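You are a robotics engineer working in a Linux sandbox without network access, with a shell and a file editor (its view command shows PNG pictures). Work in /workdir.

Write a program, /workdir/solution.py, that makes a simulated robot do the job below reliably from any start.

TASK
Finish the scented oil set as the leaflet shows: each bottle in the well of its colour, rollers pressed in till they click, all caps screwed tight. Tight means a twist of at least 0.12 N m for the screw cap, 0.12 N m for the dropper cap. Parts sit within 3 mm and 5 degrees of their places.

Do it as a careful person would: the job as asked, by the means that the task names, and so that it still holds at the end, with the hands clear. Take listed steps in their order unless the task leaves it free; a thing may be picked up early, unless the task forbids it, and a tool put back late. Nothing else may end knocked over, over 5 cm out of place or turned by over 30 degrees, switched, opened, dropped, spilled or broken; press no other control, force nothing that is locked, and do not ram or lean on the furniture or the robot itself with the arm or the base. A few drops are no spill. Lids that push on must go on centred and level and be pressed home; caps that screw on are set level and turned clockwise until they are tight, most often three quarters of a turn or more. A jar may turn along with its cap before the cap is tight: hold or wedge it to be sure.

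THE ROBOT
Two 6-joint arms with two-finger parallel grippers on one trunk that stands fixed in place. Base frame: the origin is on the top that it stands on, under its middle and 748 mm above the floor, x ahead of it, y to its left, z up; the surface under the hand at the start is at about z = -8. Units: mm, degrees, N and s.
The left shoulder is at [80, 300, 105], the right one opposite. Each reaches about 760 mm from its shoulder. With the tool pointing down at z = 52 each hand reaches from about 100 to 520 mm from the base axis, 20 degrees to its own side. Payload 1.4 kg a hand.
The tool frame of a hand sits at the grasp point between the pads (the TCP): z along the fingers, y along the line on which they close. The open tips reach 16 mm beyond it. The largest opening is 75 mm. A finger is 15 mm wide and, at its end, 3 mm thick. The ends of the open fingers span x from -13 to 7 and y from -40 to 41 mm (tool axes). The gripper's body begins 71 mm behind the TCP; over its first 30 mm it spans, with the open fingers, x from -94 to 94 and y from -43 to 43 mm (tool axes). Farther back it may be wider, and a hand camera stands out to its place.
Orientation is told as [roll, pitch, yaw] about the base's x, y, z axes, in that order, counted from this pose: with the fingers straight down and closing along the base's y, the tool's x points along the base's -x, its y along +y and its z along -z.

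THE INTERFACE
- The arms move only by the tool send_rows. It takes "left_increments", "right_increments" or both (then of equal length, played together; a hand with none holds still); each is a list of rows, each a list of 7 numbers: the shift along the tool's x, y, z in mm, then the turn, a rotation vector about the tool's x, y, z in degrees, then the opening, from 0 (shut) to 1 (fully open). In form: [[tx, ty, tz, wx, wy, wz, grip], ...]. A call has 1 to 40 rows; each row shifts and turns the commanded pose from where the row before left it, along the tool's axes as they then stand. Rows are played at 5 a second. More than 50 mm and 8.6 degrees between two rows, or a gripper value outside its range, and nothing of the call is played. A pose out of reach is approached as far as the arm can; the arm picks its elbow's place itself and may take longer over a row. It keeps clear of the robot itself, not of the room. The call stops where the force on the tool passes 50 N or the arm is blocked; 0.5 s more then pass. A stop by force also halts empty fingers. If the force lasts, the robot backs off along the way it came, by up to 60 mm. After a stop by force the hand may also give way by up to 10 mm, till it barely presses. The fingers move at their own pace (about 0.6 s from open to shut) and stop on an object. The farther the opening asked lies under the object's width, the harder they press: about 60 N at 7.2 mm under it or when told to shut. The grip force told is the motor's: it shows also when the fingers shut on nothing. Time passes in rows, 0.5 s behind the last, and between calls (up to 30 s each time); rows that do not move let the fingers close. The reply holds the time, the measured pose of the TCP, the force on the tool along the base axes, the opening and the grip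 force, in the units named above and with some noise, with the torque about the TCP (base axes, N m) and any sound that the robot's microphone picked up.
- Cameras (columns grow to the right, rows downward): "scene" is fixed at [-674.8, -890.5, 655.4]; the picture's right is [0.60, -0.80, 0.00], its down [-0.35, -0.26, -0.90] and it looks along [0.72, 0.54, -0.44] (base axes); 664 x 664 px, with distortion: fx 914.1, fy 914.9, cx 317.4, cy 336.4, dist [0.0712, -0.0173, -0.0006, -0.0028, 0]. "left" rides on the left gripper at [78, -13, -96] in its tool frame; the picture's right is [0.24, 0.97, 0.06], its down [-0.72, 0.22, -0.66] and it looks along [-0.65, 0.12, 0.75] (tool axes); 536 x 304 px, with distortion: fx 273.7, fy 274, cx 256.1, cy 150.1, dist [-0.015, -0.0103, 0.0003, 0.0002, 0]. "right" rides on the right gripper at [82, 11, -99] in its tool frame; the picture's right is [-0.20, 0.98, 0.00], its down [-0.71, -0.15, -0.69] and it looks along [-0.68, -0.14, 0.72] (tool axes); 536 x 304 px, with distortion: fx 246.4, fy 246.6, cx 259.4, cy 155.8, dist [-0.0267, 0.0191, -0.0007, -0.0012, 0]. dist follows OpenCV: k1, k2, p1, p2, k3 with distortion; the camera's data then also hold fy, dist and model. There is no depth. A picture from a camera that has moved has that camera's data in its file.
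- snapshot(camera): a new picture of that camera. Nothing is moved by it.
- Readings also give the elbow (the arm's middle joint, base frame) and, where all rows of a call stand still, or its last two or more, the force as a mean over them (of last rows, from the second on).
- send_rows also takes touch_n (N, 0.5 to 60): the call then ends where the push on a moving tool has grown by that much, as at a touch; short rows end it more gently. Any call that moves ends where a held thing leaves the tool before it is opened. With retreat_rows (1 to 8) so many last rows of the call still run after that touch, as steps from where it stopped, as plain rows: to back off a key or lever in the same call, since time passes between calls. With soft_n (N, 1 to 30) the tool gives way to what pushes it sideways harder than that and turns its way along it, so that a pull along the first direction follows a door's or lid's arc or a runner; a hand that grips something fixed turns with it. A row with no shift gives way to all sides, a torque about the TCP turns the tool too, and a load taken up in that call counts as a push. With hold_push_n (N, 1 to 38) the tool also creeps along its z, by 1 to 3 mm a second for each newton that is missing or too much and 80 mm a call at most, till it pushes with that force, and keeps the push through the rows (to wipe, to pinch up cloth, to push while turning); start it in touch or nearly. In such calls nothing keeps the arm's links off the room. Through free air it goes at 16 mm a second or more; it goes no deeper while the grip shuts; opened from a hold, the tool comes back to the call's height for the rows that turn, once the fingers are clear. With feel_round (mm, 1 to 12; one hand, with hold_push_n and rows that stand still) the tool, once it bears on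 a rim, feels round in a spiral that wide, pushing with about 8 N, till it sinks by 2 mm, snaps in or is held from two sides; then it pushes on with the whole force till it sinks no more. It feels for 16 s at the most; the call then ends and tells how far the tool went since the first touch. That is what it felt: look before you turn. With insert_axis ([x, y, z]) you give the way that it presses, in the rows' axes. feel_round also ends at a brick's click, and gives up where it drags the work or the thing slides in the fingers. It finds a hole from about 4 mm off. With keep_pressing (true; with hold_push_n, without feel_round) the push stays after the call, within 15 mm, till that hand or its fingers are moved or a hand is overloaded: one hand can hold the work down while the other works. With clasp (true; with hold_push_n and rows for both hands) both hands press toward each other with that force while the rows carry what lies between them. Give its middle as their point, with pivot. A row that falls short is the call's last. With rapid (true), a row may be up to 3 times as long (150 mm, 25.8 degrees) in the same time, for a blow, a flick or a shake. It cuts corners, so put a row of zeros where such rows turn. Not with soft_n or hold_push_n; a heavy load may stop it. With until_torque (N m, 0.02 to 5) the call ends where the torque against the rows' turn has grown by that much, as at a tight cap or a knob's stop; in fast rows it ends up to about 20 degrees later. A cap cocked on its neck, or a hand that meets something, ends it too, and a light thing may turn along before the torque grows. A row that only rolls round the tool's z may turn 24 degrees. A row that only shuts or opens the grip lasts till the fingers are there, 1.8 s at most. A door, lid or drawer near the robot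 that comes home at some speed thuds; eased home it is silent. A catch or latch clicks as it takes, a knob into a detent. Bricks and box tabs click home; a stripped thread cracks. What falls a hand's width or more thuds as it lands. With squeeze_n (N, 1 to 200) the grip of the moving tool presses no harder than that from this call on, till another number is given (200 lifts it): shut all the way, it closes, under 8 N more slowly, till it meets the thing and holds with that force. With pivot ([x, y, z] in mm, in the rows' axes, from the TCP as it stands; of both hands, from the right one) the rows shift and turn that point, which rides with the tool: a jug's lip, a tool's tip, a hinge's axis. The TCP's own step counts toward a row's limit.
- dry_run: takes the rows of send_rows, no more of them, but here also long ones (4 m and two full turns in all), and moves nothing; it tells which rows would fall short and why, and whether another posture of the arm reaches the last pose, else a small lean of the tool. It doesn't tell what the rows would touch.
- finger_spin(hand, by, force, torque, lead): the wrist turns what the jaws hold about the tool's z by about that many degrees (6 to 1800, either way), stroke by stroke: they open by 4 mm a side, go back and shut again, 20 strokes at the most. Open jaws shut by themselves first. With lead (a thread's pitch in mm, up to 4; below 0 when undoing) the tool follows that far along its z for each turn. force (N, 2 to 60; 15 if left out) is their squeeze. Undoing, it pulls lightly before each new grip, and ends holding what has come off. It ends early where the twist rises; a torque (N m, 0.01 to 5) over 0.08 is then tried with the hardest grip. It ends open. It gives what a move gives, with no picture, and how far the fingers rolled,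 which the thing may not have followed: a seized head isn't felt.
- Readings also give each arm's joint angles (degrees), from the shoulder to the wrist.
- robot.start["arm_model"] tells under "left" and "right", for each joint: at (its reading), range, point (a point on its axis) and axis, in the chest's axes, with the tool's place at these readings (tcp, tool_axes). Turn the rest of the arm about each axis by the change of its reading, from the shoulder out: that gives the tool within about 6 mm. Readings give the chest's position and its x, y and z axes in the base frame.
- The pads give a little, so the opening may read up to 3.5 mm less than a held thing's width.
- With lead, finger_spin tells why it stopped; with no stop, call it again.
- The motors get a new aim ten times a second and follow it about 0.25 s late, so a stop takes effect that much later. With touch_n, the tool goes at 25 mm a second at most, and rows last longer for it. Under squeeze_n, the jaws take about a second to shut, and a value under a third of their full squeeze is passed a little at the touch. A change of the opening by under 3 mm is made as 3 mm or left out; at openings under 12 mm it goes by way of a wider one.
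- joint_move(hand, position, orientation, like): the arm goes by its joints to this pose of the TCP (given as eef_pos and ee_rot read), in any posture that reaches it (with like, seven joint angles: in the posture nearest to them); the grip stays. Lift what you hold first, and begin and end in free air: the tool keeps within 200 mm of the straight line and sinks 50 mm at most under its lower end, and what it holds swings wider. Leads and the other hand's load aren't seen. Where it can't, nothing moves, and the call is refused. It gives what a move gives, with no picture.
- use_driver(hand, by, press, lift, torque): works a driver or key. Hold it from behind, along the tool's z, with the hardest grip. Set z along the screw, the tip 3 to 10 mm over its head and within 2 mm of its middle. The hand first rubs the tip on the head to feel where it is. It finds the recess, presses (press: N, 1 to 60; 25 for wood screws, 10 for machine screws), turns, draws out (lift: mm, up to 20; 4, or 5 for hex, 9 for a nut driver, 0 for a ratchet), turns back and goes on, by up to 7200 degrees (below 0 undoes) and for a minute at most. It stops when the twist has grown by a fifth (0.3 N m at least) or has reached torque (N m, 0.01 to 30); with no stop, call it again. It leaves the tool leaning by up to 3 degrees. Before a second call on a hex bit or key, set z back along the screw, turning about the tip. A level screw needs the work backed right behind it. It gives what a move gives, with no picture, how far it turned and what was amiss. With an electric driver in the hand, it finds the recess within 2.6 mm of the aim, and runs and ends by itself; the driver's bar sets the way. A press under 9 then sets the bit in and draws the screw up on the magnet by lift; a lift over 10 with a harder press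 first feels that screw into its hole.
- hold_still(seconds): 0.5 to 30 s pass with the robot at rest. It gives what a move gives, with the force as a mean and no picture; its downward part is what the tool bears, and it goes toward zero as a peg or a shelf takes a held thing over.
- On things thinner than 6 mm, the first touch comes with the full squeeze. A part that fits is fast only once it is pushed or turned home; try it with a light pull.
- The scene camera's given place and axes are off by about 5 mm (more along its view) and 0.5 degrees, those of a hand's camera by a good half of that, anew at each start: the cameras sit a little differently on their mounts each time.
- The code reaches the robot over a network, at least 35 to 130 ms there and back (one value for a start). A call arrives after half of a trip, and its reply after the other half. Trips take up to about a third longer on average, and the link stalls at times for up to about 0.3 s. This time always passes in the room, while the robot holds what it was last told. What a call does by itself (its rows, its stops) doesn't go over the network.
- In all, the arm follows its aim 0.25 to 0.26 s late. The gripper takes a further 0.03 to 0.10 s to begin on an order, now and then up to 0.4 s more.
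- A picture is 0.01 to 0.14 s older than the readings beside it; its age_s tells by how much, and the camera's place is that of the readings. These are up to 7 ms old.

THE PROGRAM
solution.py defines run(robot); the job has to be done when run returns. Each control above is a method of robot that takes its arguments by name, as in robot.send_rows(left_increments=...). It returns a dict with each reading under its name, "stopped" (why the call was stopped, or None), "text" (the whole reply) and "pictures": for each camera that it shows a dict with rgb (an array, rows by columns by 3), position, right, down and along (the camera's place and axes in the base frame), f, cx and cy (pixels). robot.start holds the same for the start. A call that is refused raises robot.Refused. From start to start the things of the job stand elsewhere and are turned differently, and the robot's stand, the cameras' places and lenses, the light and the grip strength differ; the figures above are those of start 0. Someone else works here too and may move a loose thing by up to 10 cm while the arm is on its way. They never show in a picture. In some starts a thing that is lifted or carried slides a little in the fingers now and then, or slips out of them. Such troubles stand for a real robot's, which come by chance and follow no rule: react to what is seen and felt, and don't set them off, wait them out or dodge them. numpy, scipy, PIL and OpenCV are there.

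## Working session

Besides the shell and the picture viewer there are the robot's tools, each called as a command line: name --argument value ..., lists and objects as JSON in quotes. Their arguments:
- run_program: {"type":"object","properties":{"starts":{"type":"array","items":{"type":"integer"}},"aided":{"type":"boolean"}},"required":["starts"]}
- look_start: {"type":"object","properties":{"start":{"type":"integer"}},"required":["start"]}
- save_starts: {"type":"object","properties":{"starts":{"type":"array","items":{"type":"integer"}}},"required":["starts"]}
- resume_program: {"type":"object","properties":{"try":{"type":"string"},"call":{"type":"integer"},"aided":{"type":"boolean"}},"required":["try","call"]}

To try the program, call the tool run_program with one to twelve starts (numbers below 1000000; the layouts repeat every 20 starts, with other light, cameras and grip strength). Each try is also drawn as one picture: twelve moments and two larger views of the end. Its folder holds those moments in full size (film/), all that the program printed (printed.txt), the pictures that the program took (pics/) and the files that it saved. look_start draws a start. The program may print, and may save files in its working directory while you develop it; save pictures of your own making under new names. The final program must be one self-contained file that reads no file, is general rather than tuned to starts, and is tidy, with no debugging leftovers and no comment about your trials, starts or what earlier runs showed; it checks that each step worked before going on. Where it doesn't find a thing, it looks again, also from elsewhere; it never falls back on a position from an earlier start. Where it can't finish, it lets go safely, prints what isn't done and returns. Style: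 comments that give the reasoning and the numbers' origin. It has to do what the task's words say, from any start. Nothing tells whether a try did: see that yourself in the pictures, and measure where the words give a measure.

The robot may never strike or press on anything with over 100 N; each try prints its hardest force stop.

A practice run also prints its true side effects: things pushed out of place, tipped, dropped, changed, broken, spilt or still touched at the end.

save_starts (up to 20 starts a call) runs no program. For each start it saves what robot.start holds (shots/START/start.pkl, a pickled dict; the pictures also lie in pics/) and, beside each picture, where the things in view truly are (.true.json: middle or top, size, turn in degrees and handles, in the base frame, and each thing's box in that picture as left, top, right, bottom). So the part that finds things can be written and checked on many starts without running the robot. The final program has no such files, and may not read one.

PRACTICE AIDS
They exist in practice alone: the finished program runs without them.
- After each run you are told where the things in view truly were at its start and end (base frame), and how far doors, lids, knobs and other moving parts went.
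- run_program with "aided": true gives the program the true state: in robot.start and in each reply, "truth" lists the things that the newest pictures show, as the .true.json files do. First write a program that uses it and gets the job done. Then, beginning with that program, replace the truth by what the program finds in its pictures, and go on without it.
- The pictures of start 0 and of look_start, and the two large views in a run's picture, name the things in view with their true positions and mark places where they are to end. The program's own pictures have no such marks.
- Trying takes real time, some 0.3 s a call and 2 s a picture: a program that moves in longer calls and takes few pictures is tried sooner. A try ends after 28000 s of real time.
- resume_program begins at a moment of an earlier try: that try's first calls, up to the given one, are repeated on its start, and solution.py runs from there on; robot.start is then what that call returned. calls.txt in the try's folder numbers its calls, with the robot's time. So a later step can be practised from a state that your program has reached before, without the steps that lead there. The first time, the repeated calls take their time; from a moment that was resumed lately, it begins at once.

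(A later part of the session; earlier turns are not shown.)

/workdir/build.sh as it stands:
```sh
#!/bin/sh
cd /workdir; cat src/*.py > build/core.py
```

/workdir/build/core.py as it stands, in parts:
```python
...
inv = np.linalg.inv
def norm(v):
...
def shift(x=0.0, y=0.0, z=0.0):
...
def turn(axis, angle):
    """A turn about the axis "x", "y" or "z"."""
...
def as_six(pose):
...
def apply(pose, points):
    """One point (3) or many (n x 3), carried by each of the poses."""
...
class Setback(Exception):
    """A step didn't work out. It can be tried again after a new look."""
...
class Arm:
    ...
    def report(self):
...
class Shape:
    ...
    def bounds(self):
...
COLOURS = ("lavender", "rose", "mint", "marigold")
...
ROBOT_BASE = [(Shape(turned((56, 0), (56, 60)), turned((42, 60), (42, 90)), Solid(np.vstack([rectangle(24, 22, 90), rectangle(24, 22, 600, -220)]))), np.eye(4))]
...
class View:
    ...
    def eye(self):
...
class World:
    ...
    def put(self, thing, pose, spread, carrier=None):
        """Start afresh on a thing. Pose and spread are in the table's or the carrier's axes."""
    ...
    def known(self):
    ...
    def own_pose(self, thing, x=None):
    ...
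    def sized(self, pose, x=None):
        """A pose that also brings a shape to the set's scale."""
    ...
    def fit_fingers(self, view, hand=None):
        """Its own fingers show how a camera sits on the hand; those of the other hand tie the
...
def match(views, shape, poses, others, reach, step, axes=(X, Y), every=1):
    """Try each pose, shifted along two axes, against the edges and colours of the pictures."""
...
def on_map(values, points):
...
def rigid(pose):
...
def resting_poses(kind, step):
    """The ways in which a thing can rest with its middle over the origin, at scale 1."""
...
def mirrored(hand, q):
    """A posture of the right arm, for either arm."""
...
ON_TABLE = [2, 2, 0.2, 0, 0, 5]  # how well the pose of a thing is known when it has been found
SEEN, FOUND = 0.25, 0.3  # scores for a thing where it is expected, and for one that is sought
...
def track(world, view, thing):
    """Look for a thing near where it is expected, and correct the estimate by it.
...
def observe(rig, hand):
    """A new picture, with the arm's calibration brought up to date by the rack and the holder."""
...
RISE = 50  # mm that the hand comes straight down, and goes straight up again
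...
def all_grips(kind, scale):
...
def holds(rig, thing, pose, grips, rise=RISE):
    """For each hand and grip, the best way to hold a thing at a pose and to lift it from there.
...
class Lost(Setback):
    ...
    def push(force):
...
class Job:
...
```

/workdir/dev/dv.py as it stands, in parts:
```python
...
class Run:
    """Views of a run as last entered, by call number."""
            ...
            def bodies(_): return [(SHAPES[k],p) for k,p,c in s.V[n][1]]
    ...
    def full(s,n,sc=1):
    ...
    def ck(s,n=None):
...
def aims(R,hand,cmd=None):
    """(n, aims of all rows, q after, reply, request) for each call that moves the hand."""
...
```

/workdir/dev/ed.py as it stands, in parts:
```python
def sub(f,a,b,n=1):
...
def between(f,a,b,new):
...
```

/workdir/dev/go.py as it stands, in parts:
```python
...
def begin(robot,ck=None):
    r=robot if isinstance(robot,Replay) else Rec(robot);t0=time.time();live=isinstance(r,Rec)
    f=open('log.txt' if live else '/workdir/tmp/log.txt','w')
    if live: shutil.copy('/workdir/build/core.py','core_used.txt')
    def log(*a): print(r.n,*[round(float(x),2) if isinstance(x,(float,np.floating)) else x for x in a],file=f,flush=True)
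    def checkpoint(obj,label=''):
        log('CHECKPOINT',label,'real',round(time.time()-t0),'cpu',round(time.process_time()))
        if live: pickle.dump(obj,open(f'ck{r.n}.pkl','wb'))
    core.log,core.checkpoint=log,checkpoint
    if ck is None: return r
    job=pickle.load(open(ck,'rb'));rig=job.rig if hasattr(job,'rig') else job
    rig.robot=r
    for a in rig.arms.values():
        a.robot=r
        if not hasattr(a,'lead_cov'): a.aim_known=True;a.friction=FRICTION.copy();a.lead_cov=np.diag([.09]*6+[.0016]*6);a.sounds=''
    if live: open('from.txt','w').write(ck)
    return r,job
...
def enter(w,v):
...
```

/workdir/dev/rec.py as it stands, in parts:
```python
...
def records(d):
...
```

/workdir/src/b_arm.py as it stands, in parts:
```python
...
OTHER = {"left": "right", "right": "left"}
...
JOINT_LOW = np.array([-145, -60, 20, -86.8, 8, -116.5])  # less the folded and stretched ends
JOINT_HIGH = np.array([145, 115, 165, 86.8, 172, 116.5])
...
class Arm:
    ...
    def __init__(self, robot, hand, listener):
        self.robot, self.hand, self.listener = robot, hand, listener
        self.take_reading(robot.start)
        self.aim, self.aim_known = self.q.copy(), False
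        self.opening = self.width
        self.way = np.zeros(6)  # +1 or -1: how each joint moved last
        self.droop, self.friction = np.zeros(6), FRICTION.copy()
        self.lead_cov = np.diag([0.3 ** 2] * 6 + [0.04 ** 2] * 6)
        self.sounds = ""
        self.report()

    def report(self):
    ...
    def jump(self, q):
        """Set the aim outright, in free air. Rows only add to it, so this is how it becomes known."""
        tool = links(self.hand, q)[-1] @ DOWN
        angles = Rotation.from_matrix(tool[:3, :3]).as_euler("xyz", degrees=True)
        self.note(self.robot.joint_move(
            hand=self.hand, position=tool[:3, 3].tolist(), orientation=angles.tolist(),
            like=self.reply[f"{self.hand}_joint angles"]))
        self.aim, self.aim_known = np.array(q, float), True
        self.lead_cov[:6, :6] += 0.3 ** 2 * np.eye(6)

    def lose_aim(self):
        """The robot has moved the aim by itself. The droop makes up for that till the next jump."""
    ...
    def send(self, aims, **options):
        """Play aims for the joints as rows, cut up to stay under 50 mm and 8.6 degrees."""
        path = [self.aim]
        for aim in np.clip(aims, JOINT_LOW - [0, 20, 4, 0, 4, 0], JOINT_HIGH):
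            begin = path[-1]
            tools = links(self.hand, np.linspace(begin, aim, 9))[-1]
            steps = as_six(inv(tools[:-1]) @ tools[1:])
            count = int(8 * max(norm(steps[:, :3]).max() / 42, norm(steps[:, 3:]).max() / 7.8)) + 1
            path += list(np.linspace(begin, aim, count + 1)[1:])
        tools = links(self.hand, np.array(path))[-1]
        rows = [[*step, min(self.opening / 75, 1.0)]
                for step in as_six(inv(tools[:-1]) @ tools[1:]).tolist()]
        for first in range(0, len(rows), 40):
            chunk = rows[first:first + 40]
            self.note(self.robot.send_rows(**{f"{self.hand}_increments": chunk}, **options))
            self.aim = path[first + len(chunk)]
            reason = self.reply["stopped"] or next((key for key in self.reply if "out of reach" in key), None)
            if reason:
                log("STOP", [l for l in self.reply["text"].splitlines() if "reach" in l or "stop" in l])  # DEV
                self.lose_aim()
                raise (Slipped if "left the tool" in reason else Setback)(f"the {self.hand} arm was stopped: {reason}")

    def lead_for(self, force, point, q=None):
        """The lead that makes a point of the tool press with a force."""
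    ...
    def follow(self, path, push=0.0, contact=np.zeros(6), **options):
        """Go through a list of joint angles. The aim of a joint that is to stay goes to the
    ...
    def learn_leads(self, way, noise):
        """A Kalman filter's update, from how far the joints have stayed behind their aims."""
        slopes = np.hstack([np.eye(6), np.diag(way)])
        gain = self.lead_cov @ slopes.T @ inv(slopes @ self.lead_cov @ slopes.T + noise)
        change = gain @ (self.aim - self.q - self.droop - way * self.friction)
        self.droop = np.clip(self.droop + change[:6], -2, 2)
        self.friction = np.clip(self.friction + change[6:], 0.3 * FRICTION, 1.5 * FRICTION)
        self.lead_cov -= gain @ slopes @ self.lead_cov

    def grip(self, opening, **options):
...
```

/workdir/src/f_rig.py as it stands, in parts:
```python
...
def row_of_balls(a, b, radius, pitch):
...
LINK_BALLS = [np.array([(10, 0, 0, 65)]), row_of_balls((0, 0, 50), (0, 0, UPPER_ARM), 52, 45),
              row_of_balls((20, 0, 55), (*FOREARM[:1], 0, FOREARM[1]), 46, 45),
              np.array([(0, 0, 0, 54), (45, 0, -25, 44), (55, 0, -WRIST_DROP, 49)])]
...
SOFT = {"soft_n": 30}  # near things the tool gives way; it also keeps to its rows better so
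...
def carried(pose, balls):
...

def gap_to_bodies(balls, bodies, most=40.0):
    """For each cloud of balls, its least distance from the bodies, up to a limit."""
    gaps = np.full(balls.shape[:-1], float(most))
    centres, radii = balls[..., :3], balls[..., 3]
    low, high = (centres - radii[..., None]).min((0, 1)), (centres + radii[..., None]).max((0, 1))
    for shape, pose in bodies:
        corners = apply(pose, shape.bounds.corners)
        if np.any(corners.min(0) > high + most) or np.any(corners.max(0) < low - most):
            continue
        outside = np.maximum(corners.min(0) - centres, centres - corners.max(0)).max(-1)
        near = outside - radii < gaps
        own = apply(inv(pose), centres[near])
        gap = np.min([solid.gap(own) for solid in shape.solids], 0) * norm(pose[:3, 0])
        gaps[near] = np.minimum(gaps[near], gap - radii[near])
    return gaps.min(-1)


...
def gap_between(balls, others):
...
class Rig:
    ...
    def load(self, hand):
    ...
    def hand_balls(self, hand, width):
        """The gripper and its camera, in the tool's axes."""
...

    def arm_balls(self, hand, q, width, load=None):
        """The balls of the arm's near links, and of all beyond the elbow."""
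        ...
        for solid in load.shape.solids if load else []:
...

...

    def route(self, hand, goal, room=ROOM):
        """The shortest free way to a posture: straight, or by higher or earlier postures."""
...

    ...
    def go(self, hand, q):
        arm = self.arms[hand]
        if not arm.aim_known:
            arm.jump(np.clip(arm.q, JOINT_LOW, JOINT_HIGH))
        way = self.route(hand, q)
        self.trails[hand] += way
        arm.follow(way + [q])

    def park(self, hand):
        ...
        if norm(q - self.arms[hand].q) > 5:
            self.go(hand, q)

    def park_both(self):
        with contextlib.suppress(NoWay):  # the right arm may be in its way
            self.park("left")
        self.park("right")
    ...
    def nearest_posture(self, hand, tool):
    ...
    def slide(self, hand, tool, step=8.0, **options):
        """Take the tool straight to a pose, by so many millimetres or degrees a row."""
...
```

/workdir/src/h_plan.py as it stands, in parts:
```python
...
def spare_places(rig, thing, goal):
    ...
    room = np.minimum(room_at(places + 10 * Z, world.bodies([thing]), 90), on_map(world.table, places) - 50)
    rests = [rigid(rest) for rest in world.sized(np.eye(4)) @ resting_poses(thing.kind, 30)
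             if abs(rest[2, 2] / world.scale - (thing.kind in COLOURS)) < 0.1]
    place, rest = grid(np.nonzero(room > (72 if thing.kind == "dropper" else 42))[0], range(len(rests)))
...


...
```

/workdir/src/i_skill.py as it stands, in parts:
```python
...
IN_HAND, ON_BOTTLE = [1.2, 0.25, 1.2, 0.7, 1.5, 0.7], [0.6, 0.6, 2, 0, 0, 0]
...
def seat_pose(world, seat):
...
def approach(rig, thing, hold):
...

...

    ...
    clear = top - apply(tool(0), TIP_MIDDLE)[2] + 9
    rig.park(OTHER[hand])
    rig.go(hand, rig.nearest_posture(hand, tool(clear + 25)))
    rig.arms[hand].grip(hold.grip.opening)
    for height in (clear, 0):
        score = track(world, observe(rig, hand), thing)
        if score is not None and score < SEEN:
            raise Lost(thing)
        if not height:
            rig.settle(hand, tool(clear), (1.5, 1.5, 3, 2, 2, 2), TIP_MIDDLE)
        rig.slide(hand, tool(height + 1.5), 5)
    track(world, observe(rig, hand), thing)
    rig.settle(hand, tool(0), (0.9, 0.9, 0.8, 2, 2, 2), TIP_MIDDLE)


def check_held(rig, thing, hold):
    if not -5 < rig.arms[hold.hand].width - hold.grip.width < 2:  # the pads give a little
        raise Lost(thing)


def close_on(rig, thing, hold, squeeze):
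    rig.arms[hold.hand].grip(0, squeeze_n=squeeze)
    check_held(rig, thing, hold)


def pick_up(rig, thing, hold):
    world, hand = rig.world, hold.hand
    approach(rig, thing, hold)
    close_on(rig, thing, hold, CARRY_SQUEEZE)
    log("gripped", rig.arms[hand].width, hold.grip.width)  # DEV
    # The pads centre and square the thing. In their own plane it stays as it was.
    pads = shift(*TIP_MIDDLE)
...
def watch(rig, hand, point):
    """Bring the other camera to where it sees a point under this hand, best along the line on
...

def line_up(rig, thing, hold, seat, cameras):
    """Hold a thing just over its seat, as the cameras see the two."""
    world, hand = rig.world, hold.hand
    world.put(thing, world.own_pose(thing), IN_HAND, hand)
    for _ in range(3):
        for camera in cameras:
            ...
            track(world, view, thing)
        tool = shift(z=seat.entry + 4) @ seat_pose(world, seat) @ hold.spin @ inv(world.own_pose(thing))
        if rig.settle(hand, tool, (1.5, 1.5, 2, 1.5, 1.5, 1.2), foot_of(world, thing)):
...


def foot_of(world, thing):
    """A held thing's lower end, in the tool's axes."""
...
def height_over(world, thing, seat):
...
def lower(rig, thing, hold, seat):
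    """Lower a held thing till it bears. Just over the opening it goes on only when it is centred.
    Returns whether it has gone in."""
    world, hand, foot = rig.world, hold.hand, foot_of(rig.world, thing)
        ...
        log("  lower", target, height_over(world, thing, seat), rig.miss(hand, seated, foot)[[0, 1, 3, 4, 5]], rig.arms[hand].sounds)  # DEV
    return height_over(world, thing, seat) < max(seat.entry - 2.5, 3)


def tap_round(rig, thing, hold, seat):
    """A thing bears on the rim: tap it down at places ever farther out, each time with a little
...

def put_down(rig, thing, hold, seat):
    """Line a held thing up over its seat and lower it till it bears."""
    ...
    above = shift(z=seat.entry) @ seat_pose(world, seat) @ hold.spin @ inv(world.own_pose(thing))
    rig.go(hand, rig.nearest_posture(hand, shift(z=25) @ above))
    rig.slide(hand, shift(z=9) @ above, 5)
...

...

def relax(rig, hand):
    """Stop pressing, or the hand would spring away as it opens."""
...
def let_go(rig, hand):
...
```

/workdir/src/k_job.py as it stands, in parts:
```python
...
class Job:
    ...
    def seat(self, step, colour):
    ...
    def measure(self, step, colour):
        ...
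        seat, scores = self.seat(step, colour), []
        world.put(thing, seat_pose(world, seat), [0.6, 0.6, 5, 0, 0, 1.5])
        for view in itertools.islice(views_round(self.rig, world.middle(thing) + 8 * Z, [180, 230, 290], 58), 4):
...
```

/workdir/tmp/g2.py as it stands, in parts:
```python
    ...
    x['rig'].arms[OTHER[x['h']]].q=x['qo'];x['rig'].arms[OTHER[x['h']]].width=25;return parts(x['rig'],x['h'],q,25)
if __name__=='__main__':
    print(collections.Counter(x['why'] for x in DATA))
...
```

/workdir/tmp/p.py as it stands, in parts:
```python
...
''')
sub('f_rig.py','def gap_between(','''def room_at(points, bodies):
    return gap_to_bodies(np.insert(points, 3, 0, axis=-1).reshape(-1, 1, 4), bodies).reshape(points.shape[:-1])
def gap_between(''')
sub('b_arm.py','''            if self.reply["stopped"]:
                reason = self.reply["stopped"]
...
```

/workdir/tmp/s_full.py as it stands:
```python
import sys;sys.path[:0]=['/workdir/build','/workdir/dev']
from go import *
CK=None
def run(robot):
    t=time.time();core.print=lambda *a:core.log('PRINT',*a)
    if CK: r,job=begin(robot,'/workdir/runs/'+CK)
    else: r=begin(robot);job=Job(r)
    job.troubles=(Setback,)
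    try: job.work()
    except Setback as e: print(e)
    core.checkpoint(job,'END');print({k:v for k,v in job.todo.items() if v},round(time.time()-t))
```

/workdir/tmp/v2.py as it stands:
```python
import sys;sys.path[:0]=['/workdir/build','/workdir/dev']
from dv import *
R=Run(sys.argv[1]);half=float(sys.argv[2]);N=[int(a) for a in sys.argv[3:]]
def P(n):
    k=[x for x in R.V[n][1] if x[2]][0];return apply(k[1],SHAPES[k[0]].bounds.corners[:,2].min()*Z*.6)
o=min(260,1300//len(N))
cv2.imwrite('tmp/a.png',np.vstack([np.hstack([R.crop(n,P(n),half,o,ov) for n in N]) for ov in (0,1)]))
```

```bash
cd /workdir && cat > tmp/g7.py <<'E'
import sys;sys.path[:0]=['/workdir/build','/workdir/dev']
from dv import *
R=records('/workdir/runs/'+sys.argv[1]);h=sys.argv[2];N=eval(sys.argv[3])
for n,A,q,r,k in aims(R,h):
    if n in N: print(n,len(A),'aim',A[-1],'lag',A[-1]-q,r[h+'_force'],r[h+'_grip_width'],r.get('heard',''))
E
python3 tmp/g7.py 022_start16 left "[250,251,252,256,257,258,263,272,281,300,349,350,354,355,356,361,379,380,381,382,383,384,385]" | sed -E 's/ +/ /g'; python3 tmp/v2.py 022_start16 50 352 353 362 371
```

```text
250 9 aim [-34.89 -5.05 109.15 75.75 90.46 5.83] lag [-0.31 0.47 -2.3 0.9 -0.26 -0.39] [-0.1, -0.2, -1.6] 22.8 
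251 10 aim [-36.95 20.86 86.33 73.76 89.95 -41.95] lag [-0.51 2.23 -2.64 1.28 -0.26 -0.81] [-0.2, -0.5, 1.1] 22.8 
252 4 aim [-37.15 22.08 89.36 70.89 90.94 -41.35] lag [-0.42 2.04 -2.52 1.44 0.39 -0.23] [1.5, 0.9, 2.2] 22.8 
256 1 aim [-37.76 21.69 88.53 71.03 89.32 -43.1 ] lag [-0.56 1.66 -3.38 1.57 -0.48 -0.51] [-0.5, 2.2, -0.2] 22.8 
257 1 aim [-37.56 21.68 88.52 71.05 89.29 -42.31] lag [-0.44 1.68 -3.44 1.88 -0.52 0.1 ] [0.9, 0.4, 0.2] 22.8 
258 1 aim [-37.48 22.64 87.83 72.18 89.71 -42.07] lag [-0.47 2.11 -3.72 1.92 -0.11 0.22] [-3.5, 2.9, -1.1] 22.8 
263 1 aim [-37.77 21. 88.13 71.38 88.93 -42.77] lag [-0.56 0.58 -3.05 1.5 -0.5 -0.57] [3.0, -2.2, 0.2] 22.5 
272 1 aim [-37.64 21.17 88.19 71.36 89.01 -42.6 ] lag [-0.36 1.06 -2.99 1.54 -0.38 -0.02] [1.1, -0.8, -1.1] 22.5 
281 1 aim [-37.72 21.17 88.22 71.36 88.95 -42.96] lag [-0.44 1.06 -2.96 1.54 -0.44 -0.38] [0.5, -0.3, -0.1] 22.5 
300 1 aim [-37.77 21.07 88.93 70.54 88.81 -42.72] lag [-0.44 1.06 -2.92 1.44 -0.44 -0.28] [0.1, -0.3, 0.4] 22.5 
349 15 aim [-43.02 29.85 71.34 79.41 91.75 -47.96] lag [-0.15 2.64 -4.63 1.82 0.02 -0.29] [-2.3, 3.4, -1.6] 30.4 
350 5 aim [-42.33 32.18 74.94 76. 90.76 -46.6 ] lag [ 0.16 2.26 -3.54 1.54 -0.39 0.23] [-2.8, 2.7, -0.9] 30.4 
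354 1 aim [-42.51 31.07 74.65 76.14 90.43 -48.56] lag [-0.06 1.22 -3.87 1.66 -0.64 -0.47] [-2.4, 1.7, -1.8] 30.4 
355 1 aim [-42.47 31.62 74.55 76.15 90.83 -48.21] lag [ 0.01 1.79 -4.03 1.78 -0.31 -0.1 ] [0.5, -0.5, -1.1] 30.4 
356 1 aim [-42.49 30.93 74.73 76.04 90.42 -48.24] lag [-0.07 1.14 -3.77 1.48 -0.66 -0.18] [2.4, -2.3, -1.3] 30.4 
361 1 aim [-42.44 31.46 74.56 76.17 91.11 -47.93] lag [-0.04 1.7 -3.99 1.77 0.04 0.21] [2.6, -2.5, -1.4] 30.4 
379 1 aim [-43.6 30.02 76.05 74.73 89.99 -48.26] lag [-0.18 1.48 -3.7 1.69 -0.16 -0.05] [2.3, -0.6, -0.9] 30.4 
380 1 aim [-43.6 30.02 77.75 73.2 89.99 -47.67] lag [-0.13 1.88 -2.98 1.23 -0.2 0.3 ] [-0.4, 1.6, 0.3] 30.4 
381 1 aim [-43.66 30.89 78.73 71.92 89.5 -48.65] lag [-0.16 2.77 -2.1 0.1 -0.62 -0.36] [1.7, 0.3, 3.9] 30.4 
382 1 aim [-43.68 31.21 78.85 71.35 89.63 -48.33] lag [-0.2 3.06 -2.12 0.1 -1.24 -0.05] [1.5, -0.4, 5.0] 30.4 
383 1 aim [-43.66 29.98 79. 72.28 90.72 -48.32] lag [-0.18 2.37 -2.8 1.14 -0.8 -0.04] [3.0, -1.2, 6.0] 30.4 
384 1 aim [-43.66 29.98 79. 72.28 90.72 -48.32] lag [-0.26 2.35 -2.73 1.02 -0.87 -0.02] [0.4, 0.9, -0.7] 39.3 
385 9 aim [-43.39 29.9 67.93 83.9 91.44 -47.99] lag [ 0.01 2.14 -2.22 0.33 -0.06 0.08] [-1.5, 1.6, -0.8] 39.3 
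```

View /workdir/tmp/a.png

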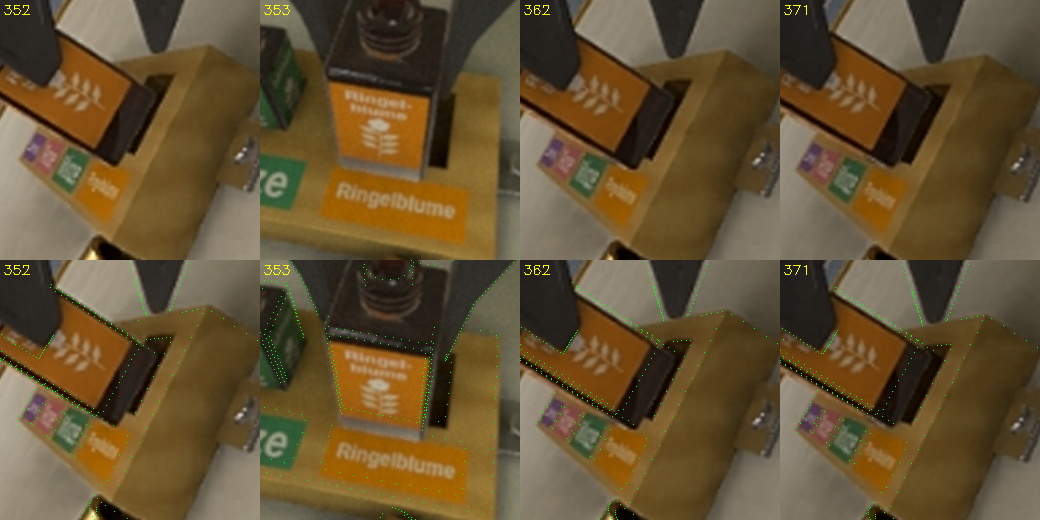

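```bash
cd /workdir && cat > tmp/g8.py <<'E'
import sys;sys.path[:0]=['/workdir/build','/workdir/dev']
from dv import *
R=records('/workdir/runs/'+sys.argv[1]);h=sys.argv[2];a,b=map(int,sys.argv[3:5])
for n,A,q,r,k in aims(R,h):
    if a<=n<=b: print(n,len(A),'S' if 'soft_n' in k else '-',(A[-1]-q).round(1)[1:4],round(r[h+'_eef_pos'][2]),np.round(r[h+'_force']),r.get('heard',''),[x for x in r if x not in R[1][2] and x!='heard'])
E
python3 tmp/g8.py 022_start16 left 185 250 | sed -E 's/ +/ /g'
```

```text
186 19 - [ 1. -0.3 0.1] 58 [ 1. -0. 2.] ["left joints allow a turn about the tool's z of"]
188 23 - [ 0. 0.6 -0.1] 54 [0. 0. 2.] ["left joints allow a turn about the tool's z of"]
190 7 - [ 0.1 0.4 -0.1] 50 [-0. 0. 1.] ["left joints allow a turn about the tool's z of"]
192 35 - [ 0.7 -1.2 0.4] 187 [-1. -1. -3.] ["left joints allow a turn about the tool's z of"]
193 14 - [ 1.5 -2.1 1. ] 111 [-3. 1. -2.] ["left joints allow a turn about the tool's z of"]
194 1 - [ 1.3 -1.8 0.8] 111 [-3. 1. -2.] ['left_mean force', 'right_mean force', "left joints allow a turn about the tool's z of"]
196 5 S [ 1.4 -0.9 0.6] 86 [-0. -1. 1.] ["left joints allow a turn about the tool's z of"]
198 8 S [ 1.2 -0.8 0.5] 48 [ 1. -1. 2.] ["left joints allow a turn about the tool's z of"]
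200 1 S [ 1.4 -1.4 0.7] 47 [-1. 1. 0.] ["left joints allow a turn about the tool's z of"]
201 1 - [ 1. -1.3 0.5] 46 [-3. 1. -1.] ['left_mean force', 'right_mean force', "left joints allow a turn about the tool's z of"]
202 9 S [ 0. -2. 1.1] 112 [-2. 1. -2.] ["left joints allow a turn about the tool's z of"]
203 9 - [ 0.2 -0.9 0.4] 97 [ 3. -1. 1.] ["left joints allow a turn about the tool's z of"]
204 4 S [ 1.3 -0.8 0.3] 83 [1. 0. 1.] ["left joints allow a turn about the tool's z of"]
208 1 S [ 1.4 -1.5 0.6] 76 [-2. 2. -0.] ["left joints allow a turn about the tool's z of"]
210 1 S [ 1.3 -1.2 0.5] 74 [-3. 2. -0.] ["left joints allow a turn about the tool's z of"]
211 1 S [ 1.2 -1.4 0.6] 73 [-2. 1. -0.] ["left joints allow a turn about the tool's z of"]
212 1 S [ 1.1 -1.4 0.5] 71 [-1. 1. -1.] ["left joints allow a turn about the tool's z of"]
213 1 S [ 0.3 -1.2 0.4] 72 [ 1. -1. 0.] ["left joints allow a turn about the tool's z of"]
214 1 S [ 0.7 -1.3 0.5] 72 [-1. -0. -1.] ["left joints allow a turn about the tool's z of"]
215 1 S [ 1.2 -1.3 0.5] 71 [-2. 2. -0.] ["left joints allow a turn about the tool's z of"]
216 1 S [ 0.8 -1.4 0.8] 70 [ 1. -1. 0.] ["left joints allow a turn about the tool's z of"]
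217 1 S [ 0.7 -1.3 0.5] 70 [ 0. 0. -0.] ["left joints allow a turn about the tool's z of"]
218 1 S [ 0.8 -1.3 0.8] 71 [ 1. -0. -0.] ["left joints allow a turn about the tool's z of"]
219 1 S [ 0.8 -1.3 0.7] 71 [-1. 0. -0.] ["left joints allow a turn about the tool's z of"]
220 1 S [ 1.3 -1.4 0.5] 70 [-1. 1. -1.] ["left joints allow a turn about the tool's z of"]
221 1 S [ 1.2 -1.3 0.5] 69 [-0. 1. 0.] ["left joints allow a turn about the tool's z of"]
222 1 S [-0.5 -0.6 0.2] 64 [ 3. -0. 0.] ["left joints allow a turn about the tool's z of"]
223 1 S [ 0.1 -1.1 0.3] 65 [ 1. 0. -1.] ["left joints allow a turn about the tool's z of"]
224 1 S [ 1.4 -1.1 0.2] 64 [0. 0. 1.] ["left joints allow a turn about the tool's z of"]
225 1 S [ 0.5 -0.8 0.6] 57 [2. 0. 2.] ["left joints allow a turn about the tool's z of"]
226 1 S [ 1.1 -1. 0.5] 56 [-1. 1. -1.] ["left joints allow a turn about the tool's z of"]
227 1 S [ 1.2 -1.2 0.4] 53 [-2. 1. -1.] ["left joints allow a turn about the tool's z of"]
228 1 S [ 1.8 -1.1 0.5] 53 [-2. 0. 3.] ["left joints allow a turn about the tool's z of"]
229 1 S [ 1.3 0.3 -0.7] 53 [ 4. -2. 6.] ["left joints allow a turn about the tool's z of"]
230 1 S [ 0.9 -1. 0.6] 53 [-0. -0. 2.] ["left joints allow a turn about the tool's z of"]
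231 1 - [ 0.9 -1. 0.6] 53 [-0. -0. 1.] ['left_mean force', 'right_mean force', "left joints allow a turn about the tool's z of"]
232 9 S [-0.1 -1.6 0.5] 100 [-0. 0. -1.] ["left joints allow a turn about the tool's z of"]
234 7 - [ 0.6 -0.1 -0.4] 92 [ 2. -2. 2.] ["left joints allow a turn about the tool's z of"]
236 16 - [ 1.1 -1.4 0.2] 82 [-3. 0. -1.] ["left joints allow a turn about the tool's z of"]
238 19 - [-0. -0. -0.4] 190 [1. 0. 0.] ["left joints allow a turn about the tool's z of"]
239 13 - [ 1.6 -1.1 0.8] 108 [1. 1. 1.] ["left joints allow a turn about the tool's z of"]
240 1 - [ 1.4 -1.2 0.7] 108 [-0. 0. 0.] ['left_mean force', 'right_mean force', "left joints allow a turn about the tool's z of"]
242 5 S [ 1.4 -1.1 0.2] 86 [-0. 1. 2.] ["left joints allow a turn about the tool's z of"]
244 8 S [ 1.3 -1.4 0.6] 48 [-0. -1. 1.] ["left joints allow a turn about the tool's z of"]
246 1 S [ 0.4 -1.8 0.6] 48 [-0. -0. -2.] ["left joints allow a turn about the tool's z of"]
247 1 S [ 0.9 -1.8 0.6] 47 [ 0. 0. -1.] ["left joints allow a turn about the tool's z of"]
248 1 S [ 0.6 -1.7 0.7] 49 [ 1. -2. -2.] ["left joints allow a turn about the tool's z of"]
249 1 - [ 0.6 -1.7 0.7] 49 [-0. -0. 1.] ['left_mean force', 'right_mean force', "left joints allow a turn about the tool's z of"]
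250 9 S [ 0.5 -2.3 0.9] 118 [-0. -0. -2.] ["left joints allow a turn about the tool's z of"]
```

```bash
cd /workdir && cat > tmp/e1.py <<'E'
import sys;sys.path[:0]=['/workdir/dev']
from ed import *
sub('b_arm.py','''        """Set the aim outright, in free air. Rows only add to it, so this is how it becomes known."""''',
'''        """Set the aim outright, in free air. Rows only add to it, each call with some error."""''')
sub('b_arm.py','''        self.aim, self.aim_known = np.array(q, float), True
''','''        self.aim, self.aim_known, self.droop = np.array(q, float), True, np.zeros(6)
''')
sub('b_arm.py','change[:6], -2, 2)','change[:6], -6, 6)')
sub('b_arm.py','''        self.sounds = ""
''','''        self.sounds = ""
        self.barred = [np.full(6, 999.0)]  # postures at which the robot has stopped the arm short of its body
''')
sub('b_arm.py','''                self.lose_aim()
                raise''','''                self.lose_aim()
                self.barred += [self.q] * ("robot's body" in self.reply["text"])
                raise''')
between('f_rig.py','    def arm_balls(','    def route(','''    def arm_balls(self, hand, q, width, load=None, as_read=False):
        """The balls of the arm's near links, of its forearm, and of all beyond that."""
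        frames, held = (links if as_read else self.world.frames)(hand, q), [self.hand_balls(hand, width)]
        for solid in load.shape.solids if load else []:
            ends = apply(self.world.sized(self.world.own_pose(load)), np.outer(np.sort(solid.corners[:, 2])[[0, -1]], Z))
            held.append(row_of_balls(*ends, norm(solid.corners[:, :2]).max(), 8))
        clouds = [carried(frame, balls) for frame, balls in zip(frames[:4] + frames[5:], LINK_BALLS + [np.vstack(held)])]
        return np.concatenate(clouds[:2], -2), clouds[2], np.concatenate(clouds[3:], -2)

    def gap_to_robot(self, hand, q, width, load, as_read):
        """How far an arm stays from itself, the other arm and the stands. The robot judges that
        by the readings, with margins that dry runs show to be up to 25 mm wider than the balls."""
        other = self.arms[OTHER[hand]]
        near, forearm, far = map(thinned, self.arm_balls(hand, q, width, load, as_read))
        theirs = thinned(np.vstack(self.arm_balls(other.hand, other.q, other.width, self.load(other.hand), as_read)))
        return np.min([gap_between(far, near) + (-3 if as_read else 10),
                       gap_between(np.concatenate([near, forearm, far], -2), theirs) - (28 if as_read else 10),
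                       gap_to_bodies(far, ROBOT_BASE, 60) - 15 * as_read], 0)

    def clearance(self, hand, q, width=None, without=(), load=None, table=0.0):
        """For each posture, how far the arm stays from the table, the things and the robot."""
        if len(q) > 100:  # in batches, for memory's sake
            return np.concatenate([self.clearance(hand, half, width, without, load, table) for half in np.array_split(q, 2)])
        width = self.arms[hand].width if width is None else width
        outer = np.concatenate(self.arm_balls(hand, q, width, load)[1:], -2)
        loads = [thing for thing in self.world.known() if thing.carrier]
        # Ahead, whatever ends the free table may be a jar, and those are up to 160 mm tall.
        unexplored = np.max([on_map(self.world.table, outer[..., :3]) + 20, outer[..., 2] - 160, 450 - outer[..., 0]], 0)
        return np.min([gap_to_bodies(outer, self.world.bodies([*without, *loads])),
                       (np.minimum(outer[..., 2] - table, unexplored) - outer[..., 3]).min(-1),
                       2 * norm(q[:, None] - self.arms[hand].barred).min(1) - 20,
                       *(self.gap_to_robot(hand, q, width, load, as_read) for as_read in (False, True))], 0)

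''')
sub('f_rig.py','''def gap_to_bodies(''','''def thinned(balls):
    """All the big balls and a third of the others."""
    radii = balls.reshape(-1, *balls.shape[-2:])[0, :, 3]
    return balls[..., (radii > 20) | (np.arange(len(radii)) % 3 == 0), :]


def gap_to_bodies(''')
sub('f_rig.py','''        if not arm.aim_known:
            arm.jump(np.clip(arm.q, JOINT_LOW, JOINT_HIGH))
''','''        if not arm.aim_known:
            with contextlib.suppress(self.robot.Refused):
                arm.jump(np.clip(arm.q, JOINT_LOW, JOINT_HIGH))
''')
sub('f_rig.py','''            self.go(hand, q)

    def park_both''','''            self.go(hand, q)
            with contextlib.suppress(self.robot.Refused):
                self.arms[hand].jump(q)

    def park_both''')
sub('i_skill.py','''def line_up(''','''def find_in_hand(world, views, thing):
    """Start afresh on a held thing, which may have slid and swung between the pads."""
    tool, others = world.tool(thing.carrier), world.bodies([thing])
    pads, pose = tool @ shift(z=10), world.sized(world.pose(thing))
    stayed, slid = (match(views, thing.shape, pads @ turn("y", np.arange(-swing, swing + 1, 3)) @ inv(pads) @ pose,
                          others, reach, 0.75, tool[:3, [0, 2]].T) for swing, reach in ((3, 1.5), (42, 12)))
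    log("  inhand", stayed.score, slid.score, as_six(inv(pads) @ rigid(slid.pose) @ inv(rigid(pose)) @ pads)[[0, 2, 4]])  # DEV
    pose = slid.pose if slid.score > max(1.15 * stayed.score, 0.8 * SEEN) else pose
    world.put(thing, inv(tool) @ rigid(pose), IN_HAND, thing.carrier)


def line_up(''')
between('i_skill.py','''    world.put(thing, world.own_pose(thing), IN_HAND, hand)
    for _ in range(3):''','''        tool = shift(z=seat.entry + 4)''','''    for round_ in range(3):
        views = [observe(rig, camera) for camera in cameras]
        for view in views:
            world.enter(view)
            if seat.host.kind != "rack":
                track(world, view, seat.host)
            if view.hand != hand:
                world.fit_fingers(view, hand)
        if not round_:
            find_in_hand(world, views, thing)
        for view in views:
            world.enter(view)
            track(world, view, thing)
''')
sub('i_skill.py','''    """Lower a held thing till it bears. Just over the opening it goes on only when it is centred.
    Returns whether it has gone in."""''','''    """Lower a held thing till it bears. Just over the opening it goes on only when it is centred.
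    Returns its height over the seat."""''')
sub('i_skill.py','''    return height_over(world, thing, seat) < max(seat.entry - 2.5, 3)
''','''    return height_over(world, thing, seat)
''')
sub('i_skill.py','''def put_down(''','''def rock(rig, thing, hold, seat):
    """A thing that has entered may jam. Rock it round its foot, with a light push."""
    world, arm, foot = rig.world, rig.arms[hold.hand], foot_of(rig.world, thing)
    seated = seat_pose(world, seat) @ hold.spin @ inv(world.own_pose(thing))
    around = turn("z", 90 * np.arange(9))
    tilts = around @ turn("x", [1, 1.5, 2, 2.5, 3, 3.5, 3.5, 3.5, 0]) @ inv(around)
    tools = shift(*apply(world.tool(arm.hand), foot)) @ tilts @ shift(*-apply(seated, foot)) @ seated
    arm.follow(list(rig.nearest_posture(arm.hand, tools)), push=arm.lead_for(-4 * Z, foot), contact=None, **SOFT)
    log("  rock", height_over(world, thing, seat))  # DEV


def insert(rig, thing, hold, seat):
    """Bring a lined-up thing down into its seat. Returns whether it is in far enough to stay."""
    height = lower(rig, thing, hold, seat)
    rim = max(height, seat.entry)
    if height > seat.entry - max(2.5, seat.entry / 4):
        if not tap_round(rig, thing, hold, seat):
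            return False
        height = lower(rig, thing, hold, seat)
    for _ in range(3):
        if height > 2:
            rock(rig, thing, hold, seat)
            height = lower(rig, thing, hold, seat)
    return height < min(5.5, rim - 2.2)


def put_down(''')
between('i_skill.py','''    rig.go(hand, rig.nearest_posture(hand, shift(z=25) @ above))''','''def relax(''','''    rig.park(OTHER[hand])
    rig.go(hand, rig.nearest_posture(hand, shift(z=28) @ above))
    rig.slide(hand, shift(z=13) @ above, 5)
    if not seat.entry:
        line_up(rig, thing, hold, seat, [hand])
        lower(rig, thing, hold, seat)
        return
    watched = watch(rig, hand, apply(world.tool(hand), foot_of(world, thing)) - 5 * Z)
    for _ in range(3):
        check_held(rig, thing, hold)
        line_up(rig, thing, hold, seat, [OTHER[hand], hand] if watched else [hand])
        if insert(rig, thing, hold, seat):
            log("down", thing.kind, height_over(world, thing, seat))  # DEV
            return
        rig.slide(hand, shift(z=seat.entry + 7 - height_over(world, thing, seat)) @ world.tool(hand), 3)
    raise Setback(f"the {thing.kind} doesn't go in")


def put_back(rig, thing, hold, seat):
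    """Return a thing to where it was taken, for a fresh grip."""
    with contextlib.suppress(NoWay):
        rig.park(OTHER[hold.hand])
    with contextlib.suppress(NoWay):
        rig.slide(hold.hand, shift(z=RISE) @ rig.world.tool(hold.hand))
    put_down(rig, thing, hold, seat)
    let_go(rig, hold.hand)
    rig.world.put(thing, seat_pose(rig.world, seat), ON_TABLE)


''')
sub('k_job.py','[0.6, 0.6, 5, 0, 0, 1.5]','[0.6, 0.6, 1 if step == "bottle" else 5, 0, 0, 1.5]')
sub('/workdir/dev/go.py',"        if not hasattr(a,'lead_cov')","        a.__dict__.setdefault('barred',[np.full(6,999.)])\n        if not hasattr(a,'lead_cov')")
E
python3 tmp/e1.py && ./build.sh && cat > tmp/g9.py <<'E'
import sys;sys.path[:0]=['/workdir/build','/workdir/dev']
from dv import *
R=Run('022_start16');job=R.ck();rig=job.rig;w=job.world;core.log=print
for a in rig.arms.values(): a.barred=[np.full(6,999.)]
t=job.bottles['marigold'];print(w.pose(t),w.pose(job.rack)[:3,3],on_map(w.table,w.pose(t)[:3,3]))
print([ (b[0].bounds.corners.round()) for b in w.fixtures[3:]])
t0=time.time();H=holds(rig,t,w.pose(t),all_grips(t.kind,w.scale));print(len(H),time.time()-t0)
E
python3 tmp/g9.py
```

```text
[[  0.     0.31   0.95 422.05]
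 [ -0.     0.95  -0.31  58.  ]
 [ -1.     0.     0.    15.2 ]
 [  0.     0.     0.     1.  ]] [288.22 108.83   0.  ] 314.2221460665511
[array([[ 517., -130.,    2.],
       [ 705., -125.,  309.],
       [ 505.,  337.,    2.],
       [ 693.,  341.,  309.],
       [ 517., -130.,    0.],
       [ 705., -125.,    0.],
       [ 505.,  337.,    0.],
       [ 693.,  341.,    0.]])]
8 0.06365418434143066
```

```bash
cd /workdir && python3 - <<'E'
import sys;sys.path[:0]=['/workdir/dev']
from ed import *
sub('h_plan.py','''    rests = [rigid(rest) for rest in world.sized(np.eye(4)) @ resting_poses(thing.kind, 30)
             if abs(rest[2, 2] / world.scale - (thing.kind in COLOURS)) < 0.1]''','''    upright = thing.kind in COLOURS and world.pose(thing)[2, 2] > 0.5
    rests = [rigid(world.sized(np.eye(4)) @ rest) for rest in resting_poses(thing.kind, 30) if abs(rest[2, 2] - upright) < 0.1]''')
E
./build.sh; cp tmp/s_full.py solution.py; cat > dev/plansim.py <<'E'
import sys;sys.path[:0]=['/workdir/build','/workdir/dev']
from dv import *
class Fake:
    Refused=KeyError
    def __init__(s,st): s.start=st
def mk(s):
    c=load(s);job=Job(Fake(c['start']));w=job.world=job.rig.world=c['w']
    for h,a in job.rig.arms.items(): a.q=mirrored(h,[-40,-25,110,70,90,0]);a.width=25;a.listener=w.set_posture;a.report()
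    return c,job
if __name__=='__main__':
    c,job=mk(0);w=job.world;print([t.kind for t in w.things],len(w.fixtures),w.table.max(),c.keys(),c['truth'][0],c['holder'])
E
python3 dev/plansim.py; ls cache | tr '\n' ' '; ls runs | tr '\n' ' '
```

```text
0.pkl 1.pkl 10.pkl 11.pkl 12.pkl 13.pkl 14.pkl 15.pkl 16.pkl 17.pkl 18.pkl 19.pkl 2.pkl 3.pkl 4.pkl 5.pkl 6.pkl 7.pkl 8.pkl 9.pkl c0.pkl c10.pkl c13.pkl c16.pkl c18.pkl c3.pkl c5.pkl c9.pkl t0.pkl t1.pkl t10.pkl t11.pkl t12.pkl t13.pkl t14.pkl t15.pkl t16.pkl t17.pkl t18.pkl t19.pkl t2.pkl t3.pkl t4.pkl t5.pkl t6.pkl t7.pkl t8.pkl t9.pkl 002_start1 003_start10 004_start10 004_start3 004_start9 005_start10 006_start10 008_start10 009_start16 009_start30 010_start0 011_start0 011_start1 011_start2 011_start3 011_start4 011_start5 011_start6 011_start7 011_start8 011_start9 012_start10 012_start11 012_start12 012_start13 012_start14 012_start15 012_start16 012_start17 012_start18 012_start19 012_start2 012_start6 013_start0 013_start10 013_start3 013_start9 014_start0 014_start10 014_start13 014_start16 014_start18 014_start3 014_start5 014_start9 015_start0 015_start10 015_start3 016_start10 017_start10 017_start3 018_start10 019_start10 020_start10 021_start10 022_start0 022_start16 022_start3 022_start5 023_start0 024_start3 024_start5 025_start5 Traceback (most recent call last):
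  File "/workdir/dev/plansim.py", line 11, in <module>
    c,job=mk(0);w=job.world;print([t.kind for t in w.things],len(w.fixtures),w.table.max(),c.keys(),c['truth'][0],c['holder'])
                                                                             ^^^^^^^
AttributeError: 'World' object has no attribute 'table'
```

run_program --starts '[0,3,16,5]' --aided true

```text
start 0: the program ran to its end; ended at 4537 s after 2849 calls; force stops 3, the hardest at 73 N; side effects: stock lavender was pushed out of place; picture: runs/026_start0/film.png
truly, at the start (base frame, mm): lavender oil bottle middle [445.0, -69.0, 25.0], turned -160.0 degrees; rose oil bottle middle [180.0, -6.0, 25.0], turned -168.0 degrees; mint oil bottle middle [222.0, 9.0, 25.0], turned -88.0 degrees; marigold oil bottle middle [388.0, 117.0, 27.0], turned -35.0 degrees; screw cap middle [122.0, -543.0, 3.0], turned 76.0 degrees; roller insert middle [416.0, -208.0, -1.0], turned -83.0 degrees; screw cap middle [310.0, -224.0, 3.0], turned -91.0 degrees; roller insert middle [221.0, -379.0, -1.0], turned -42.0 degrees; screw cap middle [203.0, -531.0, 3.0], turned -143.0 degrees; dropper cap middle [335.0, -338.0, 4.0], turned -168.0 degrees; leaflet middle [561.0, -281.0, 133.0], turned -109.0 degrees; camomile jar middle [712.0, 309.0, 67.0], turned -70.0 degrees; mint jar middle [559.0, -597.0, 67.0], turned -170.0 degrees
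truly, at the end (base frame, mm): lavender oil bottle middle [297.0, -24.0, 31.0], turned -104.0 degrees; marigold oil bottle middle [254.0, -194.0, 33.0], turned -104.0 degrees; screw cap middle [122.0, -543.0, 3.0], turned 76.0 degrees; screw cap middle [310.0, -224.0, 3.0], turned -91.0 degrees; screw cap middle [203.0, -531.0, 3.0], turned -143.0 degrees; dropper cap middle [335.0, -338.0, 4.0], turned -168.0 degrees; leaflet middle [561.0, -281.0, 133.0], turned -109.0 degrees; mint jar middle [559.0, -597.0, 67.0], turned -170.0 degrees
gave up on a roller
{'roller': ['rose', 'mint'], 'cap': ['lavender', 'rose', 'mint'], 'dropper': ['marigold']} 3684

start 3: the program ran to its end; ended at 1950 s after 1325 calls; force stops 0; side effects: none; picture: runs/026_start3/film.png
truly, at the start (base frame, mm): lavender oil bottle middle [404.0, 75.0, 30.0], turned -34.0 degrees; rose oil bottle middle [507.0, 371.0, 30.0], turned -45.0 degrees; mint oil bottle middle [284.0, 151.0, 30.0], turned -83.0 degrees; marigold oil bottle middle [195.0, 109.0, 32.0], turned -91.0 degrees; roller insert middle [431.0, -180.0, 4.0], turned 157.0 degrees; screw cap middle [422.0, -70.0, 8.0], turned -55.0 degrees; roller insert middle [513.0, 9.0, 4.0], turned 23.0 degrees; screw cap middle [233.0, -187.0, 8.0], turned -13.0 degrees; roller insert middle [252.0, 108.0, 4.0], turned -117.0 degrees; screw cap middle [231.0, 46.0, 8.0], turned 73.0 degrees; dropper cap middle [337.0, -124.0, 9.0], turned 139.0 degrees; mint jar middle [686.0, -288.0, 68.0], turned -154.0 degrees; lavender jar middle [642.0, -456.0, 60.0], turned -39.0 degrees; leaflet middle [649.0, 26.0, 128.0], turned -89.0 degrees
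truly, at the end (base frame, mm): lavender oil bottle middle [345.0, 212.0, 36.0], turned -5.0 degrees; rose oil bottle middle [343.0, 154.0, 36.0], turned -4.0 degrees; mint oil bottle middle [340.0, 96.0, 36.0], turned -95.0 degrees; marigold oil bottle middle [337.0, 37.0, 38.0], turned -94.0 degrees; screw cap middle [343.0, 154.0, 72.0], turned 53.0 degrees; screw cap middle [340.0, 96.0, 72.0], turned 13.0 degrees; screw cap middle [345.0, 212.0, 72.0], turned -38.0 degrees; dropper cap middle [337.0, 37.0, 59.0], turned 54.0 degrees; lavender jar middle [642.0, -456.0, 60.0], turned -39.0 degrees
{} 1486

start 16: the program ran to its end; ended at 2497 s after 1565 calls; force stops 1, the hardest at 50 N; side effects: none; picture: runs/026_start16/film.png
truly, at the start (base frame, mm): lavender oil bottle middle [444.0, 139.0, 28.0], turned -35.0 degrees; rose oil bottle middle [359.0, 188.0, 28.0], turned 125.0 degrees; mint oil bottle middle [224.0, 187.0, 28.0], turned 140.0 degrees; marigold oil bottle middle [287.0, 456.0, 30.0], turned 176.0 degrees; roller insert middle [184.0, -178.0, 3.0], turned -177.0 degrees; screw cap middle [248.0, 13.0, 7.0], turned 164.0 degrees; roller insert middle [270.0, -130.0, 3.0], turned -95.0 degrees; screw cap middle [482.0, -59.0, 7.0], turned 17.0 degrees; roller insert middle [220.0, -46.0, 3.0], turned 179.0 degrees; screw cap middle [442.0, -14.0, 7.0], turned -83.0 degrees; dropper cap middle [162.0, -258.0, 8.0], turned 58.0 degrees; mint jar middle [675.0, -242.0, 65.0], turned -36.0 degrees; leaflet middle [620.0, 102.0, 129.0], turned -88.0 degrees; lavender jar middle [754.0, -435.0, 64.0], turned -59.0 degrees; camomile jar middle [585.0, 643.0, 65.0], turned -59.0 degrees
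truly, at the end (base frame, mm): lavender oil bottle middle [292.0, 195.0, 34.0], turned 6.0 degrees; rose oil bottle middle [297.0, 137.0, 34.0], turned -174.0 degrees; mint oil bottle middle [303.0, 81.0, 34.0], turned 96.0 degrees; screw cap middle [247.0, 37.0, 6.0], turned 41.0 degrees; roller insert middle [245.0, 136.0, 3.0], turned 163.0 degrees; screw cap middle [482.0, -59.0, 7.0], turned 17.0 degrees; roller insert middle [297.0, 137.0, 69.0], turned 62.0 degrees; screw cap middle [442.0, -14.0, 7.0], turned -83.0 degrees; dropper cap middle [162.0, -258.0, 8.0], turned 58.0 degrees; camomile jar middle [585.0, 643.0, 65.0], turned -59.0 degrees
gave up on a roller
{'roller': ['mint'], 'cap': ['lavender', 'rose', 'mint'], 'dropper': ['marigold']} 2075

start 5: the program ran to its end; ended at 3577 s after 2369 calls; force stops 0; side effects: none; picture: runs/026_start5/film.png
truly, at the start (base frame, mm): lavender oil bottle middle [82.0, 125.0, 29.0], turned 166.0 degrees; rose oil bottle middle [167.0, 189.0, 29.0], turned -163.0 degrees; mint oil bottle middle [166.0, 32.0, 29.0], turned -67.0 degrees; marigold oil bottle middle [299.0, 151.0, 31.0], turned 115.0 degrees; roller insert middle [147.0, -155.0, 2.0], turned 68.0 degrees; screw cap middle [148.0, -206.0, 6.0], turned -37.0 degrees; roller insert middle [92.0, -447.0, 2.0], turned -30.0 degrees; screw cap middle [204.0, -377.0, 6.0], turned -100.0 degrees; roller insert middle [138.0, -87.0, 2.0], turned -105.0 degrees; screw cap middle [372.0, -311.0, 6.0], turned -54.0 degrees; dropper cap middle [328.0, -72.0, 7.0], turned 7.0 degrees; camomile jar middle [568.0, 393.0, 71.0], turned -110.0 degrees; leaflet middle [554.0, -126.0, 127.0], turned -99.0 degrees; mint jar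 middle [606.0, -473.0, 71.0], turned -70.0 degrees; lavender jar middle [544.0, -624.0, 60.0], turned -46.0 degrees
truly, at the end (base frame, mm): lavender oil bottle middle [239.0, 8.0, 35.0], turned 179.0 degrees; rose oil bottle middle [237.0, -53.0, 35.0], turned 179.0 degrees; mint oil bottle middle [236.0, -115.0, 35.0], turned -90.0 degrees; marigold oil bottle middle [235.0, -176.0, 37.0], turned 89.0 degrees; roller insert middle [237.0, -53.0, 73.0], turned -23.0 degrees; screw cap middle [148.0, -206.0, 6.0], turned -37.0 degrees; screw cap middle [204.0, -377.0, 6.0], turned -100.0 degrees; roller insert middle [239.0, 8.0, 73.0], turned 58.0 degrees; screw cap middle [372.0, -311.0, 6.0], turned -54.0 degrees; dropper cap middle [328.0, -72.0, 7.0], turned 7.0 degrees; camomile jar middle [568.0, 393.0, 71.0], turned -110.0 degrees; mint jar middle [606.0, -473.0, 71.0], turned -70.0 degrees; lavender jar middle [570.0, -646.0, 60.0], turned -32.0 degrees
gave up on a roller
{'roller': ['mint'], 'cap': ['lavender', 'rose', 'mint'], 'dropper': ['marigold']} 2275
```

```bash
cd /workdir; dev/sm 026
```

```text
026_start0 192:min>min r0 m14 h-0.2 232:ros>ros r0 m13 taps1 h-0.3 280:lav>lav r-15 m13 h-0.0 325:mar>mar l-30 m12 taps5 h0.7 402:rol>lav r-58 m11 h-0.1 472:rol>spare r180 m7 507:rol>min r58 m11 555:!roller isn't where 675:rol>spare r180 m2 818:rol>spare r90 m9 849:!right stopped: stopped in 989:rol>spare r90 m9 1043:!out of right arm's reach 1269:!no roller found
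026_start16 188:ros>ros l0 m14 h-0.1 236:mar>mar l0 m13 h0.7 288:lav>lav l-15 m13 h-0.3 334:min>min l0 m13 h-0.2 381:rol>lav r-72 m12 h-0.1 446:rol>ros r-72 m11 taps22 559:!roller isn't where 581:rol>min l-64 m11 584:!roller isn't where 611:rol>min r-72 m8 684:!right stopped: right hand taps22 802:!no grip on roller 1303:!right stopped: stopped in 1400:rol>min r-72 m11 taps2 1479:!roller isn't where 1503:rol>ros r-72 m11 h-0.1 1565:!no grip on roller
026_start3 190:min>min l0 m14 h-0.1 231:mar>mar l0 m14 h-1.6 274:lav>lav l-15 m13 h-0.7 326:ros>ros l-15 m13 taps1 h-0.2 375:rol>min r58 m11 taps44 h-0.0 532:rol>lav l72 m10 h-0.3 609:rol>spare r-90 m9 648:rol>ros l52 m11 h-0.2 715:cap>lav l-72 m12 h-0.2 h-5.5 850:cap>min r64 m11 h-0.0 h-5.9 995:cap>ros r-72 m10 h0.9 h-5.5 1148:dro>mar l72 m10 h-1.5 h-7.0
026_start5 188:min>min r0 m14 h0.9 241:lav>lav l0 m14 h-0.1 287:ros>ros l0 m13 taps1 h0.6 342:mar>mar r-30 m12 h-1.8 390:rol>lav l58 m11 h-0.2 467:rol>ros r58 m10 476:!right stopped: right hand 482:rol>ros r52 m9 488:!right stopped: right hand 494:rol>ros r64 m8 499:!roller isn't where 512:rol>spare r90 m8 525:!right stopped: stopped in 639:rol>spare l-120 m7 795:rol>ros r58 m10 taps2 h0.0 987:!no roller found
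```

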